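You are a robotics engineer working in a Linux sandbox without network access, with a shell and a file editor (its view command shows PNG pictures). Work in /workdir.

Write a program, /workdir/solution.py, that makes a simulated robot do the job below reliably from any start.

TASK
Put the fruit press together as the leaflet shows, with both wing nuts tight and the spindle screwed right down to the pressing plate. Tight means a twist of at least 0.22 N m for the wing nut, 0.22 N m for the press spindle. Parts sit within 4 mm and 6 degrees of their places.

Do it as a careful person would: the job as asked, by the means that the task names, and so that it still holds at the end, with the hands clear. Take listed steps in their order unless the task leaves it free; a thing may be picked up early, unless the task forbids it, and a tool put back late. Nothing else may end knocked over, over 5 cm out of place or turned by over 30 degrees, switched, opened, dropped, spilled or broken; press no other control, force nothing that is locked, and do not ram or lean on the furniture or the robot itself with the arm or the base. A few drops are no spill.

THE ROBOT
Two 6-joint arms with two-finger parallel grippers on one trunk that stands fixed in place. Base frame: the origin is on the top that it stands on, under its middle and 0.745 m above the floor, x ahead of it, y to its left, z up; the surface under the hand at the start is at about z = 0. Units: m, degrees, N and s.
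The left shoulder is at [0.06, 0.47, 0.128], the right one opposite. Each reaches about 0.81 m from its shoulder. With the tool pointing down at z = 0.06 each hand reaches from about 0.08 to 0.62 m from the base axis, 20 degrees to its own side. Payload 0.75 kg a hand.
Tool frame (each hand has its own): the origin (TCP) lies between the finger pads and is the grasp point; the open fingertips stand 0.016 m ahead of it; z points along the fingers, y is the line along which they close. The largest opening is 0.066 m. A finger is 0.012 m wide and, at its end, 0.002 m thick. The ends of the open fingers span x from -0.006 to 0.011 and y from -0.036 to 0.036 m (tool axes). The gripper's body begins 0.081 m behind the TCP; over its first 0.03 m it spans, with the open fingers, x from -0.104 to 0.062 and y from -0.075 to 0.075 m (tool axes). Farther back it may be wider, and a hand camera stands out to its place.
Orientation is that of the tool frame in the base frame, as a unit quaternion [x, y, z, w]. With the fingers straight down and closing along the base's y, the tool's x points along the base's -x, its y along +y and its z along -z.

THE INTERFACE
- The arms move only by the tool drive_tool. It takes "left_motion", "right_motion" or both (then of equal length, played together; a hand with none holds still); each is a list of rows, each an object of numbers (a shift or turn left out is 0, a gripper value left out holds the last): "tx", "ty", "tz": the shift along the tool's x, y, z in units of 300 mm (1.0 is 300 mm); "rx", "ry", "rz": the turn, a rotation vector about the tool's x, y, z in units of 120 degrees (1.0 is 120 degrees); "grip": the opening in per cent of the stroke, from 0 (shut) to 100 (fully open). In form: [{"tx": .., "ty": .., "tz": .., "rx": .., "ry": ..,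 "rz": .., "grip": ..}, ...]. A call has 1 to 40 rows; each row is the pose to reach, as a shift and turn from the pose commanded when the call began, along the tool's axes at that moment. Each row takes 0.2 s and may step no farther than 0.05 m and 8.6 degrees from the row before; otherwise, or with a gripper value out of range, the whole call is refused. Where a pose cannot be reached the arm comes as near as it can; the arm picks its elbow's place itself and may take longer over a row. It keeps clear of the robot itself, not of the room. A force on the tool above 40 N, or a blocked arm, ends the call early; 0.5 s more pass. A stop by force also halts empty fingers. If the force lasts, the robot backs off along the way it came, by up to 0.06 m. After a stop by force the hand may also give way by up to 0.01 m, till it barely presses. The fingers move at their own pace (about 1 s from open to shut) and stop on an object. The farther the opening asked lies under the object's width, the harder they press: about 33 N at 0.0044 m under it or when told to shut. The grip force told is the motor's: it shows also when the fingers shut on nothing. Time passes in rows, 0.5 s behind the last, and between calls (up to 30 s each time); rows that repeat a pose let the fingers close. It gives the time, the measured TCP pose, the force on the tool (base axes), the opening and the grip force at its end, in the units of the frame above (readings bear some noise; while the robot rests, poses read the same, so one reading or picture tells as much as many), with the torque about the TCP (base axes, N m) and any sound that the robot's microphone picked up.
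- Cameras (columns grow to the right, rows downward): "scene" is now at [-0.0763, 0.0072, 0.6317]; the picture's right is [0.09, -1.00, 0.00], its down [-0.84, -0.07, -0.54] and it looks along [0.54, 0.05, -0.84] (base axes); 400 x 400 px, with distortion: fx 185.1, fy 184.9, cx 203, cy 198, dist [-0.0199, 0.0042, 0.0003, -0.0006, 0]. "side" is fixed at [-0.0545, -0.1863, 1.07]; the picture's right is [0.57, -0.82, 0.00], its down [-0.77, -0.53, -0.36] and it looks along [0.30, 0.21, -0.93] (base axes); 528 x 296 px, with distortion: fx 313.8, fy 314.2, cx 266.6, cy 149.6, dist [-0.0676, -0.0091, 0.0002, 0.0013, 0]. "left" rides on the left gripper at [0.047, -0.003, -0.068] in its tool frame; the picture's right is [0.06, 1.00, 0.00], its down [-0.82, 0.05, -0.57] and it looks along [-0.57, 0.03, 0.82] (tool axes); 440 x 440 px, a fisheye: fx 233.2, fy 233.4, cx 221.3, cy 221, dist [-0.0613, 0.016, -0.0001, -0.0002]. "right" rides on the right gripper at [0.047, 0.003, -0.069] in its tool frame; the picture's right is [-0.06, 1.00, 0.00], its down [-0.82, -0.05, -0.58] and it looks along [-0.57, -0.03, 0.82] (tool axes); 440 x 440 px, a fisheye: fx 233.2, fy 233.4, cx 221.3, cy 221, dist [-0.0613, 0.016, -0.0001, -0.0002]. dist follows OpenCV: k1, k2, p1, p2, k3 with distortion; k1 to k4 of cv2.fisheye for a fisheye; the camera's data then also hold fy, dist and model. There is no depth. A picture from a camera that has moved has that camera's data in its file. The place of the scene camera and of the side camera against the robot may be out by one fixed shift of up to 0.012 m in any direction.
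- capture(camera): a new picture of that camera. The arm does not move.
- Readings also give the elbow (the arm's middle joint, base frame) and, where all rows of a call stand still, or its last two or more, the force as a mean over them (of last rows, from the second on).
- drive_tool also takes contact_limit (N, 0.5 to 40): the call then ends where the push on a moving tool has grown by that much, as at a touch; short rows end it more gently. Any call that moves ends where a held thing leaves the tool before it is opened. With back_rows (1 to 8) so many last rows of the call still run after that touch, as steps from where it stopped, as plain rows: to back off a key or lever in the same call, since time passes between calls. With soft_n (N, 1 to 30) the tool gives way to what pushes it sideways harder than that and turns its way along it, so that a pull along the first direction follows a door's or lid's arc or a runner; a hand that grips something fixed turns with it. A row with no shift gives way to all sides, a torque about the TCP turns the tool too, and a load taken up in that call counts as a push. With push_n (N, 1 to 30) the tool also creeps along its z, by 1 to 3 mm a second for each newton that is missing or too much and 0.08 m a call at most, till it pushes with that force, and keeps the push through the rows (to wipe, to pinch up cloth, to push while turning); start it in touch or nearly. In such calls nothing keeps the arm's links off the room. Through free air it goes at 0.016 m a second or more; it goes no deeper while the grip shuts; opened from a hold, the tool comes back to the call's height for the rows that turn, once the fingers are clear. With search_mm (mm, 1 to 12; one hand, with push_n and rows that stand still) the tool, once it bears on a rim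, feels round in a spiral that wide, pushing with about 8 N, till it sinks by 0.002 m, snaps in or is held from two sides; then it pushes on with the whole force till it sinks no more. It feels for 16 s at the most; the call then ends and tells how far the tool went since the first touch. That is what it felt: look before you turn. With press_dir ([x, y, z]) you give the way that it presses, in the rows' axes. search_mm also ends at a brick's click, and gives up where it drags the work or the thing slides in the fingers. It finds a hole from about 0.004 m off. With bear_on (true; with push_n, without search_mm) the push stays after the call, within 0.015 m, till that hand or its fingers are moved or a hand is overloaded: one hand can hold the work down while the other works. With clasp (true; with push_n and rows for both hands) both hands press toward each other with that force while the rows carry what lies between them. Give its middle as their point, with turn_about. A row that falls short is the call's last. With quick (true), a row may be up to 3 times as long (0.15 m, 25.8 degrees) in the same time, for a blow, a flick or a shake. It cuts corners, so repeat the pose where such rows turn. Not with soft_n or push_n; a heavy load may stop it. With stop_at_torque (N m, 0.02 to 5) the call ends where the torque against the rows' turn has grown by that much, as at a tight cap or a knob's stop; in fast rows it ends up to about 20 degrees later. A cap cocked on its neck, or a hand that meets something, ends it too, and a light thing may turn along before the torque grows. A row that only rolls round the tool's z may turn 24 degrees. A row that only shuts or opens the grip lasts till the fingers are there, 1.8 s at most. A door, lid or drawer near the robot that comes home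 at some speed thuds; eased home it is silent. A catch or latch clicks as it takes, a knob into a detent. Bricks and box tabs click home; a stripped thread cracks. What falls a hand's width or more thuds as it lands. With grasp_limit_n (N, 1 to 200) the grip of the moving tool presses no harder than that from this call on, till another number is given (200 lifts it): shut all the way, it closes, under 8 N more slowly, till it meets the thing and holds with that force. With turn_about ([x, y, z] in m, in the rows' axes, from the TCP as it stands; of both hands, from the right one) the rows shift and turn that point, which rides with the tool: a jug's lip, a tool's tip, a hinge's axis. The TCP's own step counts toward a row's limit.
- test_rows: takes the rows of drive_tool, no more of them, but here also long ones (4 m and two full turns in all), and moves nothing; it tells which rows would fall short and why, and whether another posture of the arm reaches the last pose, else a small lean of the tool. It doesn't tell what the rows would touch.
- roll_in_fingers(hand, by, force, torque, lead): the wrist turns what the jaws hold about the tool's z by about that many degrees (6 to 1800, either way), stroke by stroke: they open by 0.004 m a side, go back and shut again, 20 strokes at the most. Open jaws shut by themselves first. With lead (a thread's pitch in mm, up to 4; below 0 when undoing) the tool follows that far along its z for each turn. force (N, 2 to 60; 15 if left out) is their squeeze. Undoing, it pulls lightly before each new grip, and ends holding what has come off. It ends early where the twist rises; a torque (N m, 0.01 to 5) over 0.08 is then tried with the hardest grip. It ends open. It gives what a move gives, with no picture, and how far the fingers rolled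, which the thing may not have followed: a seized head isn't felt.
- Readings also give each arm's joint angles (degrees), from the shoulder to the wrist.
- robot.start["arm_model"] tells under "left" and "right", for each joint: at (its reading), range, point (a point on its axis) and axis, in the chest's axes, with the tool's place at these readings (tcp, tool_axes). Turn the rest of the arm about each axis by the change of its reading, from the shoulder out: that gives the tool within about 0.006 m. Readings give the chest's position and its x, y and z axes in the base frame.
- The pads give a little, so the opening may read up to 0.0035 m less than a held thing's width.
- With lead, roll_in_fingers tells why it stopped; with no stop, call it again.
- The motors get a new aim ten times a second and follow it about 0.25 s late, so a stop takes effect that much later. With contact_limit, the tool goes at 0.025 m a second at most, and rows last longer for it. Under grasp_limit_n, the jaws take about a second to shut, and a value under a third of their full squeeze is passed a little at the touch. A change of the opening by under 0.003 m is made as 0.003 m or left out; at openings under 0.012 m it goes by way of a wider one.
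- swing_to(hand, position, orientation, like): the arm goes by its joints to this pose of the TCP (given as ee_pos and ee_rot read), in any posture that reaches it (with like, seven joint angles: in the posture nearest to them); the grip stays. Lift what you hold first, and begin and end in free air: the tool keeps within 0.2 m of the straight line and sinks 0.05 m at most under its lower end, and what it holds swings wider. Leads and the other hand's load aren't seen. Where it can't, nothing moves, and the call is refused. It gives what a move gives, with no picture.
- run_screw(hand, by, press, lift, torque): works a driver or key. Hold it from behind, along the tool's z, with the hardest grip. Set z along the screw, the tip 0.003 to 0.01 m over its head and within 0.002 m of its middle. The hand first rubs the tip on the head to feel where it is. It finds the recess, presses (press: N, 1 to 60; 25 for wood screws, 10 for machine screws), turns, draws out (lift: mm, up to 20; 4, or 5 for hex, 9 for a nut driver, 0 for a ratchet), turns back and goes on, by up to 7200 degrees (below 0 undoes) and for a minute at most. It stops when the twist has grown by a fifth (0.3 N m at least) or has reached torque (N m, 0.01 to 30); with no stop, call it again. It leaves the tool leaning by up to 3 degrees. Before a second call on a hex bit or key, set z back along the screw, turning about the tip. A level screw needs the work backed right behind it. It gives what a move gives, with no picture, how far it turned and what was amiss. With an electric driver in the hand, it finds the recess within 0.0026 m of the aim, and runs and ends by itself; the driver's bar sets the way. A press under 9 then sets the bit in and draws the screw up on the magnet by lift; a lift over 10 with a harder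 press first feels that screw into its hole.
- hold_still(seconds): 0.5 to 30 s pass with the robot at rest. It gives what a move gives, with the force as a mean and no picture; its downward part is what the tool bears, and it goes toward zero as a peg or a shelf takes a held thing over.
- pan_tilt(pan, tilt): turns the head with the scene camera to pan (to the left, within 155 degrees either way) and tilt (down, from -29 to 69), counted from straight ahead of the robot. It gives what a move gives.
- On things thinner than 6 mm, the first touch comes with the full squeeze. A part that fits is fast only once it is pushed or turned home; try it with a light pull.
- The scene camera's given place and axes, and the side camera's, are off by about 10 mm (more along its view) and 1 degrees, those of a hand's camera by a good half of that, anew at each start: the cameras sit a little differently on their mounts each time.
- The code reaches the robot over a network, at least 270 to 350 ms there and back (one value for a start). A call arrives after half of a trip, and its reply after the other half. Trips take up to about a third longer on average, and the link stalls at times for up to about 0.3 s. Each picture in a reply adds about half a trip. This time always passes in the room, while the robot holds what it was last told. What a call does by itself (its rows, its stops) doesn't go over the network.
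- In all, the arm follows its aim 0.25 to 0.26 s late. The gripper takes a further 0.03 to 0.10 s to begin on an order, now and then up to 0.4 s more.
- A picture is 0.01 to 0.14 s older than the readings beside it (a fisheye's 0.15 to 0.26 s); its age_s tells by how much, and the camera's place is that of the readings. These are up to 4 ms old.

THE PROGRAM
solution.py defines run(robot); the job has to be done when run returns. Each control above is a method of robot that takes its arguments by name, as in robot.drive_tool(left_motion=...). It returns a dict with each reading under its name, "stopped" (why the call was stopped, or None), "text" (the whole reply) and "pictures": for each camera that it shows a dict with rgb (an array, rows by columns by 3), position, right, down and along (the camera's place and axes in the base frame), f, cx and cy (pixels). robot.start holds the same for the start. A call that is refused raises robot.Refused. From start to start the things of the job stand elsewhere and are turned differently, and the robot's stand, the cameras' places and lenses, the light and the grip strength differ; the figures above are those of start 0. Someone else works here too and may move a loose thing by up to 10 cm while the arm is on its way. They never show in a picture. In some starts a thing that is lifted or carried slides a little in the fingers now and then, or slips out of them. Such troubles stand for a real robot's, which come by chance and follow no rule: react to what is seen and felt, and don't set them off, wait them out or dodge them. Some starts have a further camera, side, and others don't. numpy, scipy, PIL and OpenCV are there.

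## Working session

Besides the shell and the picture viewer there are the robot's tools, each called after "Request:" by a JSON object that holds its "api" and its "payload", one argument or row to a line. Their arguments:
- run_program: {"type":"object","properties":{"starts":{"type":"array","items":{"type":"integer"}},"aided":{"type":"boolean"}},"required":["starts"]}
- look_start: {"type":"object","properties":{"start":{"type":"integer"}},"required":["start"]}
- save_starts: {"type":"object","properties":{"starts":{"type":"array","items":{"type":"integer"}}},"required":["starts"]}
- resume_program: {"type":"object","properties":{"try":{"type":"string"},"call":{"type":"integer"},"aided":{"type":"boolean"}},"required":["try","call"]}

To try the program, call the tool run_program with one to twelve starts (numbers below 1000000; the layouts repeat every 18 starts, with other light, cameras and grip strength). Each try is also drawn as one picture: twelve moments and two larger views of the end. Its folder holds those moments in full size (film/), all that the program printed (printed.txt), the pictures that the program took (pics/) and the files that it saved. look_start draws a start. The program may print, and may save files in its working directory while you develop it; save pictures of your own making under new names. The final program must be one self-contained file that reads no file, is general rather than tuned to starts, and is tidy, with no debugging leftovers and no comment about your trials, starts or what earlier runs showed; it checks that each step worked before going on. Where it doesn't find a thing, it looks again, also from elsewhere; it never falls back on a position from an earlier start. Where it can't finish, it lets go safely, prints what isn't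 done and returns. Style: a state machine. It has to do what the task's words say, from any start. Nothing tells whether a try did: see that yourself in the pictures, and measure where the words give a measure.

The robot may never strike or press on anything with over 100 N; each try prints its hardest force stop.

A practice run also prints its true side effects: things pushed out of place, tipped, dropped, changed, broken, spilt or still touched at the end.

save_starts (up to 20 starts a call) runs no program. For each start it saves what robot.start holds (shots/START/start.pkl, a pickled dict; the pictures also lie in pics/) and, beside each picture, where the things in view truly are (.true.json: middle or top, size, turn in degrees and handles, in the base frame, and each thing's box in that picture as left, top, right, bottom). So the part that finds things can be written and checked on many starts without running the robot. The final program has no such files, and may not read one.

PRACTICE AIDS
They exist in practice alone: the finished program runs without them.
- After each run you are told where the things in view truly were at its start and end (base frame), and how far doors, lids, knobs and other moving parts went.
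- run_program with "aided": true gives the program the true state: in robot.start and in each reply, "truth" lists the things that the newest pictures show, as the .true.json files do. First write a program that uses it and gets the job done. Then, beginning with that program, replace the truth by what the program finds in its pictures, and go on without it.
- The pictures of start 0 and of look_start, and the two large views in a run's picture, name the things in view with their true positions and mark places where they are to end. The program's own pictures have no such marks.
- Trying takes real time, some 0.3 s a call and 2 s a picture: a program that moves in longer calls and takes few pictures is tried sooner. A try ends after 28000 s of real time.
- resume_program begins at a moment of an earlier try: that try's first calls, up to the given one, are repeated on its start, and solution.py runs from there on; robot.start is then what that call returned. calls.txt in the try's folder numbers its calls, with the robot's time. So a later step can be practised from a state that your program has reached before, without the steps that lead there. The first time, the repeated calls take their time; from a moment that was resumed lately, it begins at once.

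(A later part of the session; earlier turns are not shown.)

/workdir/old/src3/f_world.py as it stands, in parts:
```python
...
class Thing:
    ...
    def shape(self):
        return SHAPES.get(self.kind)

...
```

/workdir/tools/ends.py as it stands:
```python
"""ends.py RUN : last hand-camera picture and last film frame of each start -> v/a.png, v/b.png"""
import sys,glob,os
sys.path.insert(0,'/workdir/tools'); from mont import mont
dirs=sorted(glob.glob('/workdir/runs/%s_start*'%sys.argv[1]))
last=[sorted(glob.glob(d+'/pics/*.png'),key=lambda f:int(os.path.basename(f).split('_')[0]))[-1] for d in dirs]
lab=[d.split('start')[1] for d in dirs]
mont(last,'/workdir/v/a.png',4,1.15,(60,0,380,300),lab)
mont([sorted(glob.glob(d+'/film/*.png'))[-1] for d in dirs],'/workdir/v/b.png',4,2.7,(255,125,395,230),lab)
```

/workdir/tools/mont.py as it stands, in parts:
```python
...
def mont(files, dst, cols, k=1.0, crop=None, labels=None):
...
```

Request:
{"api": "run_program", "payload": {
  "starts": [160,161,162,163,164,165],
  "aided": false
}}

```text
start 160: the program ran to its end; ended at 1599 s after 801 calls; force stops 0; side effects: none; picture: runs/026_start160/film.png
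truly, at the start (base frame, m): press stave middle [0.227, 0.419, 0.06], turned -85.0 degrees; press stave middle [0.23, 0.379, 0.06], turned -85.0 degrees; press stave middle [0.234, 0.339, 0.06], turned -85.0 degrees; press stave middle [0.237, 0.299, 0.06], turned -85.0 degrees; press stave middle [0.24, 0.259, 0.06], turned -85.0 degrees; press stave middle [0.243, 0.22, 0.06], turned -85.0 degrees; press stave middle [0.086, -0.125, 0.06], turned -74.0 degrees; press stave middle [0.097, -0.164, 0.06], turned -74.0 degrees; press stave middle [0.108, -0.202, 0.06], turned -74.0 degrees; press stave middle [0.119, -0.24, 0.06], turned -74.0 degrees; press stave middle [0.13, -0.279, 0.06], turned -74.0 degrees; press stave middle [0.14, -0.317, 0.06], turned -74.0 degrees; press hoop middle [0.378, 0.287, 0.007], turned -90.0 degrees; pressing plate middle [0.038, 0.115, 0.056], turned -3.0 degrees; press beam middle [0.437, 0.041, 0.006], turned -103.0 degrees; wing nut middle [0.321, -0.141, 0.009], turned -70.0 degrees
truly, at the end (base frame, m): press stave middle [0.331, 0.05, 0.074], turned 89.0 degrees; press stave middle [0.323, 0.08, 0.074], turned 120.0 degrees; press stave middle [0.301, 0.102, 0.074], turned 150.0 degrees; press stave middle [0.24, 0.102, 0.074], turned -150.0 degrees; press stave middle [0.27, 0.111, 0.074], turned 0.0 degrees; press stave middle [0.218, 0.08, 0.074], turned 60.0 degrees; press stave middle [0.322, 0.019, 0.074], turned -120.0 degrees; press stave middle [0.27, -0.01, 0.074], turned 180.0 degrees; press stave middle [0.3, -0.002, 0.074], turned 30.0 degrees; press stave middle [0.24, -0.002, 0.074], turned -31.0 degrees; press stave middle [0.218, 0.02, 0.074], turned 119.0 degrees; press stave middle [0.21,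 0.05, 0.074], turned 89.0 degrees; press hoop middle [0.27, 0.049, 0.117], turned -71.0 degrees; pressing plate middle [0.27, 0.049, 0.082], turned -3.0 degrees; press beam middle [0.269, 0.05, 0.156], turned -90.0 degrees; wing nut middle [0.27, 0.155, 0.174], turned 110.0 degrees
left wing nut: tight at 0.39 N m
right wing nut: tight at 0.38 N m
spindle: tight at 0.35 N m
The press is together.

start 161: the program ran to its end; ended at 1652 s after 785 calls; force stops 0; side effects: none; picture: runs/026_start161/film.png
truly, at the start (base frame, m): press stave middle [0.169, 0.349, 0.06], turned -83.0 degrees; press stave middle [0.174, 0.309, 0.06], turned -83.0 degrees; press stave middle [0.179, 0.269, 0.06], turned -83.0 degrees; press stave middle [0.184, 0.23, 0.06], turned -83.0 degrees; press stave middle [0.19, 0.19, 0.06], turned -83.0 degrees; press stave middle [0.195, 0.15, 0.06], turned -83.0 degrees; press stave middle [0.18, -0.27, 0.06], turned -68.0 degrees; press stave middle [0.195, -0.307, 0.06], turned -68.0 degrees; press stave middle [0.21, -0.344, 0.06], turned -68.0 degrees; press stave middle [0.225, -0.381, 0.06], turned -68.0 degrees; press stave middle [0.241, -0.418, 0.06], turned -68.0 degrees; press stave middle [0.256, -0.455, 0.06], turned -68.0 degrees; press hoop middle [0.39, 0.179, 0.007], turned -20.0 degrees; pressing plate middle [0.342, 0.359, 0.056], turned 54.0 degrees; press beam middle [0.356, -0.376, 0.006], turned -98.0 degrees; wing nut middle [0.538, -0.172, 0.009], turned 14.0 degrees
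truly, at the end (base frame, m): press stave middle [0.38, -0.05, 0.074], turned 90.0 degrees; press stave middle [0.372, -0.019, 0.074], turned 120.0 degrees; press stave middle [0.35, 0.002, 0.074], turned -30.0 degrees; press stave middle [0.289, 0.002, 0.074], turned 30.0 degrees; press stave middle [0.268, -0.02, 0.074], turned -120.0 degrees; press stave middle [0.32, 0.01, 0.074], turned -180.0 degrees; press stave middle [0.372, -0.08, 0.074], turned -120.0 degrees; press stave middle [0.35, -0.102, 0.074], turned 30.0 degrees; press stave middle [0.319, -0.11, 0.074], turned 0.0 degrees; press stave middle [0.29, -0.103, 0.074], turned -30.0 degrees; press stave middle [0.267, -0.08, 0.074], turned -60.0 degrees; press stave middle [0.259, -0.05, 0.074], turned -90.0 degrees; press hoop middle [0.321, -0.052, 0.117], turned -64.0 degrees; pressing plate middle [0.319, -0.049, 0.082], turned -73.0 degrees; press beam middle [0.32, -0.05, 0.156], turned -90.0 degrees; wing nut middle [0.32, -0.155, 0.174], turned 46.0 degrees
pressing plate: the left arm was stopped
pressing plate: the plate has left the fingers
left wing nut: tight at 0.38 N m
right wing nut: tight at 0.37 N m
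spindle: tight at 0.35 N m
The press is together.

start 162: the program ran to its end; ended at 1602 s after 777 calls; force stops 0; side effects: none; picture: runs/026_start162/film.png
truly, at the start (base frame, m): press stave middle [0.261, 0.44, 0.06], turned -116.0 degrees; press stave middle [0.244, 0.404, 0.06], turned -116.0 degrees; press stave middle [0.226, 0.368, 0.06], turned -116.0 degrees; press stave middle [0.209, 0.332, 0.06], turned -116.0 degrees; press stave middle [0.191, 0.296, 0.06], turned -116.0 degrees; press stave middle [0.173, 0.26, 0.06], turned -116.0 degrees; press stave middle [0.23, -0.162, 0.06], turned -90.0 degrees; press stave middle [0.23, -0.202, 0.06], turned -90.0 degrees; press stave middle [0.23, -0.242, 0.06], turned -90.0 degrees; press stave middle [0.23, -0.282, 0.06], turned -90.0 degrees; press stave middle [0.23, -0.322, 0.06], turned -90.0 degrees; press stave middle [0.23, -0.362, 0.06], turned -90.0 degrees; press hoop middle [0.461, 0.261, 0.007], turned -92.0 degrees; pressing plate middle [0.414, 0.414, 0.056], turned -102.0 degrees; press beam middle [0.36, -0.215, 0.006], turned -95.0 degrees; wing nut middle [0.528, -0.016, 0.009], turned -164.0 degrees
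truly, at the end (base frame, m): press stave middle [0.381, 0.048, 0.074], turned 89.0 degrees; press stave middle [0.373, 0.078, 0.074], turned 119.0 degrees; press stave middle [0.352, 0.101, 0.074], turned 149.0 degrees; press stave middle [0.321, 0.11, 0.074], turned 179.0 degrees; press stave middle [0.291, 0.102, 0.074], turned -151.0 degrees; press stave middle [0.268, 0.08, 0.074], turned -121.0 degrees; press stave middle [0.372, 0.018, 0.074], turned 58.0 degrees; press stave middle [0.35, -0.004, 0.074], turned -151.0 degrees; press stave middle [0.319, -0.011, 0.074], turned 179.0 degrees; press stave middle [0.289, -0.003, 0.074], turned -31.0 degrees; press stave middle [0.267, 0.019, 0.074], turned -61.0 degrees; press stave middle [0.26, 0.05, 0.074], turned -91.0 degrees; press hoop middle [0.32, 0.049, 0.117], turned -110.0 degrees; pressing plate middle [0.321, 0.048, 0.082], turned -103.0 degrees; press beam middle [0.32, 0.049, 0.156], turned -91.0 degrees; wing nut middle [0.322, 0.154, 0.174], turned 81.0 degrees
left wing nut: tight at 0.39 N m
right wing nut: tight at 0.37 N m
spindle: tight at 0.37 N m
The press is together.

start 163: the program ran to its end; ended at 1656 s after 785 calls; force stops 0; side effects: none; picture: runs/026_start163/film.png
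truly, at the start (base frame, m): press stave middle [0.298, 0.454, 0.06], turned -97.0 degrees; press stave middle [0.293, 0.415, 0.06], turned -97.0 degrees; press stave middle [0.288, 0.375, 0.06], turned -97.0 degrees; press stave middle [0.282, 0.335, 0.06], turned -97.0 degrees; press stave middle [0.277, 0.296, 0.06], turned -97.0 degrees; press stave middle [0.272, 0.256, 0.06], turned -97.0 degrees; press stave middle [0.142, -0.149, 0.06], turned -68.0 degrees; press stave middle [0.157, -0.187, 0.06], turned -68.0 degrees; press stave middle [0.172, -0.224, 0.06], turned -68.0 degrees; press stave middle [0.187, -0.261, 0.06], turned -68.0 degrees; press stave middle [0.202, -0.298, 0.06], turned -68.0 degrees; press stave middle [0.217, -0.335, 0.06], turned -68.0 degrees; press hoop middle [0.438, 0.276, 0.007], turned -101.0 degrees; pressing plate middle [0.481, 0.441, 0.056], turned -12.0 degrees; press beam middle [0.3, -0.256, 0.006], turned -82.0 degrees; wing nut middle [0.411, -0.155, 0.009], turned 154.0 degrees
truly, at the end (base frame, m): press stave middle [0.38, 0.05, 0.074], turned 90.0 degrees; press stave middle [0.372, 0.079, 0.074], turned 120.0 degrees; press stave middle [0.351, 0.102, 0.074], turned 150.0 degrees; press stave middle [0.32, 0.11, 0.074], turned 179.0 degrees; press stave middle [0.29, 0.102, 0.074], turned -150.0 degrees; press stave middle [0.268, 0.081, 0.074], turned -121.0 degrees; press stave middle [0.372, 0.019, 0.074], turned 60.0 degrees; press stave middle [0.35, -0.003, 0.074], turned -151.0 degrees; press stave middle [0.32, -0.011, 0.074], turned 180.0 degrees; press stave middle [0.29, -0.002, 0.074], turned -31.0 degrees; press stave middle [0.267, 0.02, 0.074], turned -61.0 degrees; press stave middle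 [0.26, 0.05, 0.074], turned -90.0 degrees; press hoop middle [0.32, 0.05, 0.117], turned 33.0 degrees; pressing plate middle [0.32, 0.05, 0.082], turned -12.0 degrees; press beam middle [0.32, 0.049, 0.156], turned -90.0 degrees; wing nut middle [0.319, -0.055, 0.174], turned 64.0 degrees
left wing nut: tight at 0.42 N m
right wing nut: tight at 0.36 N m
spindle: tight at 0.34 N m
The press is together.

start 164: the program ran to its end; ended at 1678 s after 766 calls; force stops 0; side effects: none; picture: runs/026_start164/film.png
truly, at the start (base frame, m): press stave middle [0.09, 0.277, 0.06], turned -82.0 degrees; press stave middle [0.096, 0.237, 0.06], turned -82.0 degrees; press stave middle [0.101, 0.198, 0.06], turned -82.0 degrees; press stave middle [0.107, 0.158, 0.06], turned -82.0 degrees; press stave middle [0.113, 0.118, 0.06], turned -82.0 degrees; press stave middle [0.119, 0.079, 0.06], turned -82.0 degrees; press stave middle [0.228, -0.278, 0.06], turned -97.0 degrees; press stave middle [0.223, -0.318, 0.06], turned -97.0 degrees; press stave middle [0.218, -0.358, 0.06], turned -97.0 degrees; press stave middle [0.213, -0.397, 0.06], turned -97.0 degrees; press stave middle [0.208, -0.437, 0.06], turned -97.0 degrees; press stave middle [0.203, -0.477, 0.06], turned -97.0 degrees; press hoop middle [0.304, 0.112, 0.007], turned -90.0 degrees; pressing plate middle [0.316, 0.301, 0.056], turned -94.0 degrees; press beam middle [0.294, -0.379, 0.006], turned -91.0 degrees; wing nut middle [0.437, -0.221, 0.009], turned 27.0 degrees
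truly, at the end (base frame, m): press stave middle [0.218, -0.07, 0.074], turned -120.0 degrees; press stave middle [0.301, -0.048, 0.074], turned -30.0 degrees; press stave middle [0.241, -0.048, 0.074], turned -150.0 degrees; press stave middle [0.271, -0.04, 0.074], turned 180.0 degrees; press stave middle [0.331, -0.101, 0.074], turned -90.0 degrees; press stave middle [0.323, -0.07, 0.074], turned 119.0 degrees; press stave middle [0.3, -0.153, 0.074], turned 30.0 degrees; press stave middle [0.27, -0.161, 0.074], turned 179.0 degrees; press stave middle [0.239, -0.153, 0.074], turned 150.0 degrees; press stave middle [0.217, -0.131, 0.074], turned 119.0 degrees; press stave middle [0.21, -0.1, 0.074], turned 90.0 degrees; press stave middle [0.322, -0.131, 0.074], turned 60.0 degrees; press hoop middle [0.27, -0.1, 0.117], turned 134.0 degrees; pressing plate middle [0.269, -0.1, 0.082], turned -65.0 degrees; press beam middle [0.27, -0.1, 0.156], turned 90.0 degrees; wing nut middle [0.269, -0.205, 0.174], turned -146.0 degrees
left wing nut: tight at 0.41 N m
right wing nut: tight at 0.38 N m
spindle: tight at 0.34 N m
The press is together.

start 165: the program ran to its end; ended at 1638 s after 771 calls; force stops 0; side effects: none; picture: runs/026_start165/film.png
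truly, at the start (base frame, m): press stave middle [0.283, 0.412, 0.06], turned -111.0 degrees; press stave middle [0.268, 0.375, 0.06], turned -111.0 degrees; press stave middle [0.254, 0.337, 0.06], turned -111.0 degrees; press stave middle [0.239, 0.3, 0.06], turned -111.0 degrees; press stave middle [0.224, 0.263, 0.06], turned -111.0 degrees; press stave middle [0.21, 0.225, 0.06], turned -111.0 degrees; press stave middle [0.212, -0.143, 0.06], turned -106.0 degrees; press stave middle [0.201, -0.182, 0.06], turned -106.0 degrees; press stave middle [0.19, -0.22, 0.06], turned -106.0 degrees; press stave middle [0.179, -0.259, 0.06], turned -106.0 degrees; press stave middle [0.168, -0.297, 0.06], turned -106.0 degrees; press stave middle [0.157, -0.335, 0.06], turned -106.0 degrees; press hoop middle [0.437, 0.285, 0.007], turned -82.0 degrees; pressing plate middle [0.509, 0.445, 0.056], turned 104.0 degrees; press beam middle [0.325, -0.351, 0.006], turned 89.0 degrees; wing nut middle [0.547, 0.045, 0.009], turned 54.0 degrees
truly, at the end (base frame, m): press stave middle [0.381, 0.05, 0.074], turned 90.0 degrees; press stave middle [0.372, 0.08, 0.074], turned 121.0 degrees; press stave middle [0.35, 0.102, 0.074], turned 150.0 degrees; press stave middle [0.32, 0.11, 0.074], turned 180.0 degrees; press stave middle [0.29, 0.103, 0.074], turned -150.0 degrees; press stave middle [0.267, 0.08, 0.074], turned -120.0 degrees; press stave middle [0.319, -0.01, 0.074], turned 0.0 degrees; press stave middle [0.289, -0.003, 0.074], turned -30.0 degrees; press stave middle [0.267, 0.02, 0.074], turned -60.0 degrees; press stave middle [0.259, 0.05, 0.074], turned -90.0 degrees; press stave middle [0.35, -0.003, 0.074], turned -150.0 degrees; press stave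 middle [0.372, 0.02, 0.074], turned -120.0 degrees; press hoop middle [0.32, 0.049, 0.117], turned -155.0 degrees; pressing plate middle [0.321, 0.05, 0.082], turned 103.0 degrees; press beam middle [0.32, 0.051, 0.156], turned 90.0 degrees; wing nut middle [0.32, -0.055, 0.174], turned -57.0 degrees
left wing nut: tight at 0.40 N m
right wing nut: tight at 0.40 N m
spindle: tight at 0.41 N m
The press is together.
```

```bash
cd /workdir && cmp solution.py runs/026_start160/solution.py && echo "solution = what run 026 ran"
python tools/ends.py 026 && python - <<'E'
import sys,cv2,numpy as np
sys.path.insert(0,'/workdir/tools'); from mont import mont
a,b=cv2.imread('/workdir/v/a.png'),cv2.imread('/workdir/v/b.png')
b=cv2.resize(b,(a.shape[1],int(b.shape[0]*a.shape[1]/b.shape[1])))
cv2.imwrite('/workdir/v/c.png',cv2.resize(np.vstack([a,b]),None,fx=.8,fy=.8,interpolation=cv2.INTER_AREA))
n=['440_right','449_right','457_right','464_right','469_right','472_right','474_right','476_right']
mont(['/workdir/runs/025_start152/pics/%s.png'%k for k in n],'/workdir/v/d.png',4,.65,None,n)
E
```

```text
solution = what run 026 ran
```

View /workdir/v/c.png

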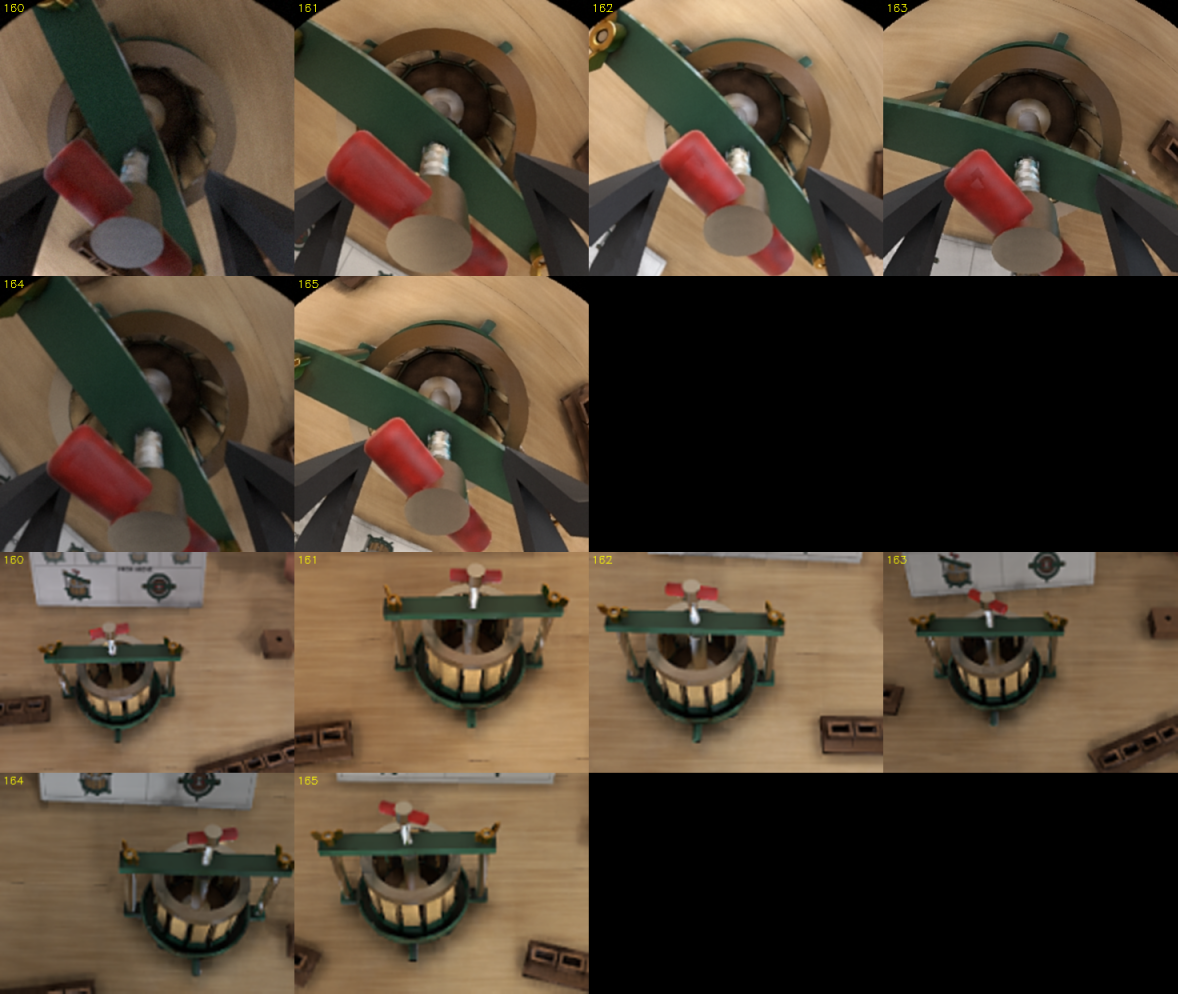

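View /workdir/v/d.png

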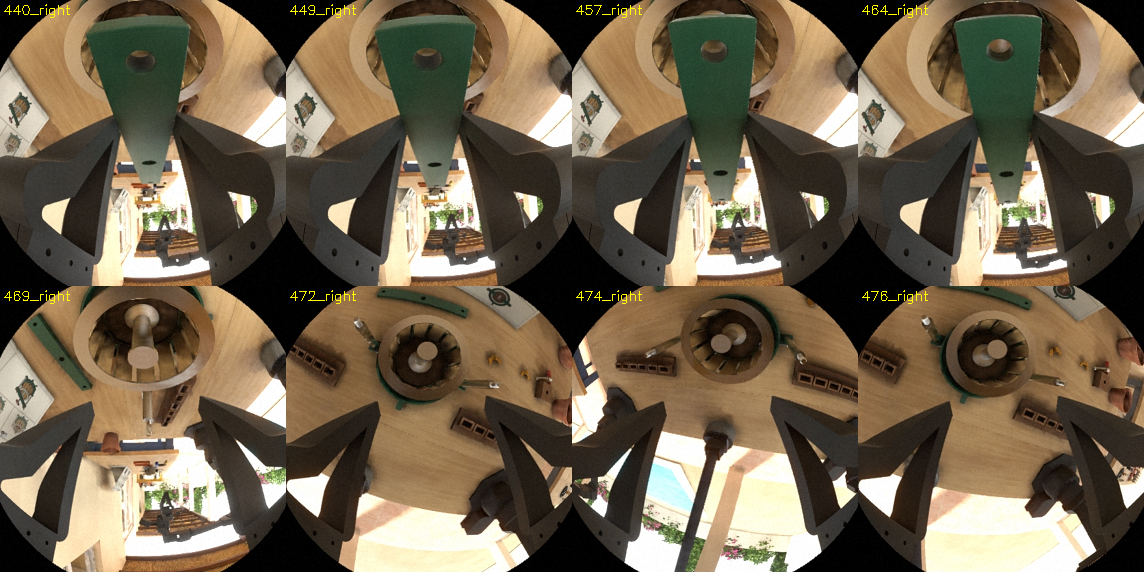

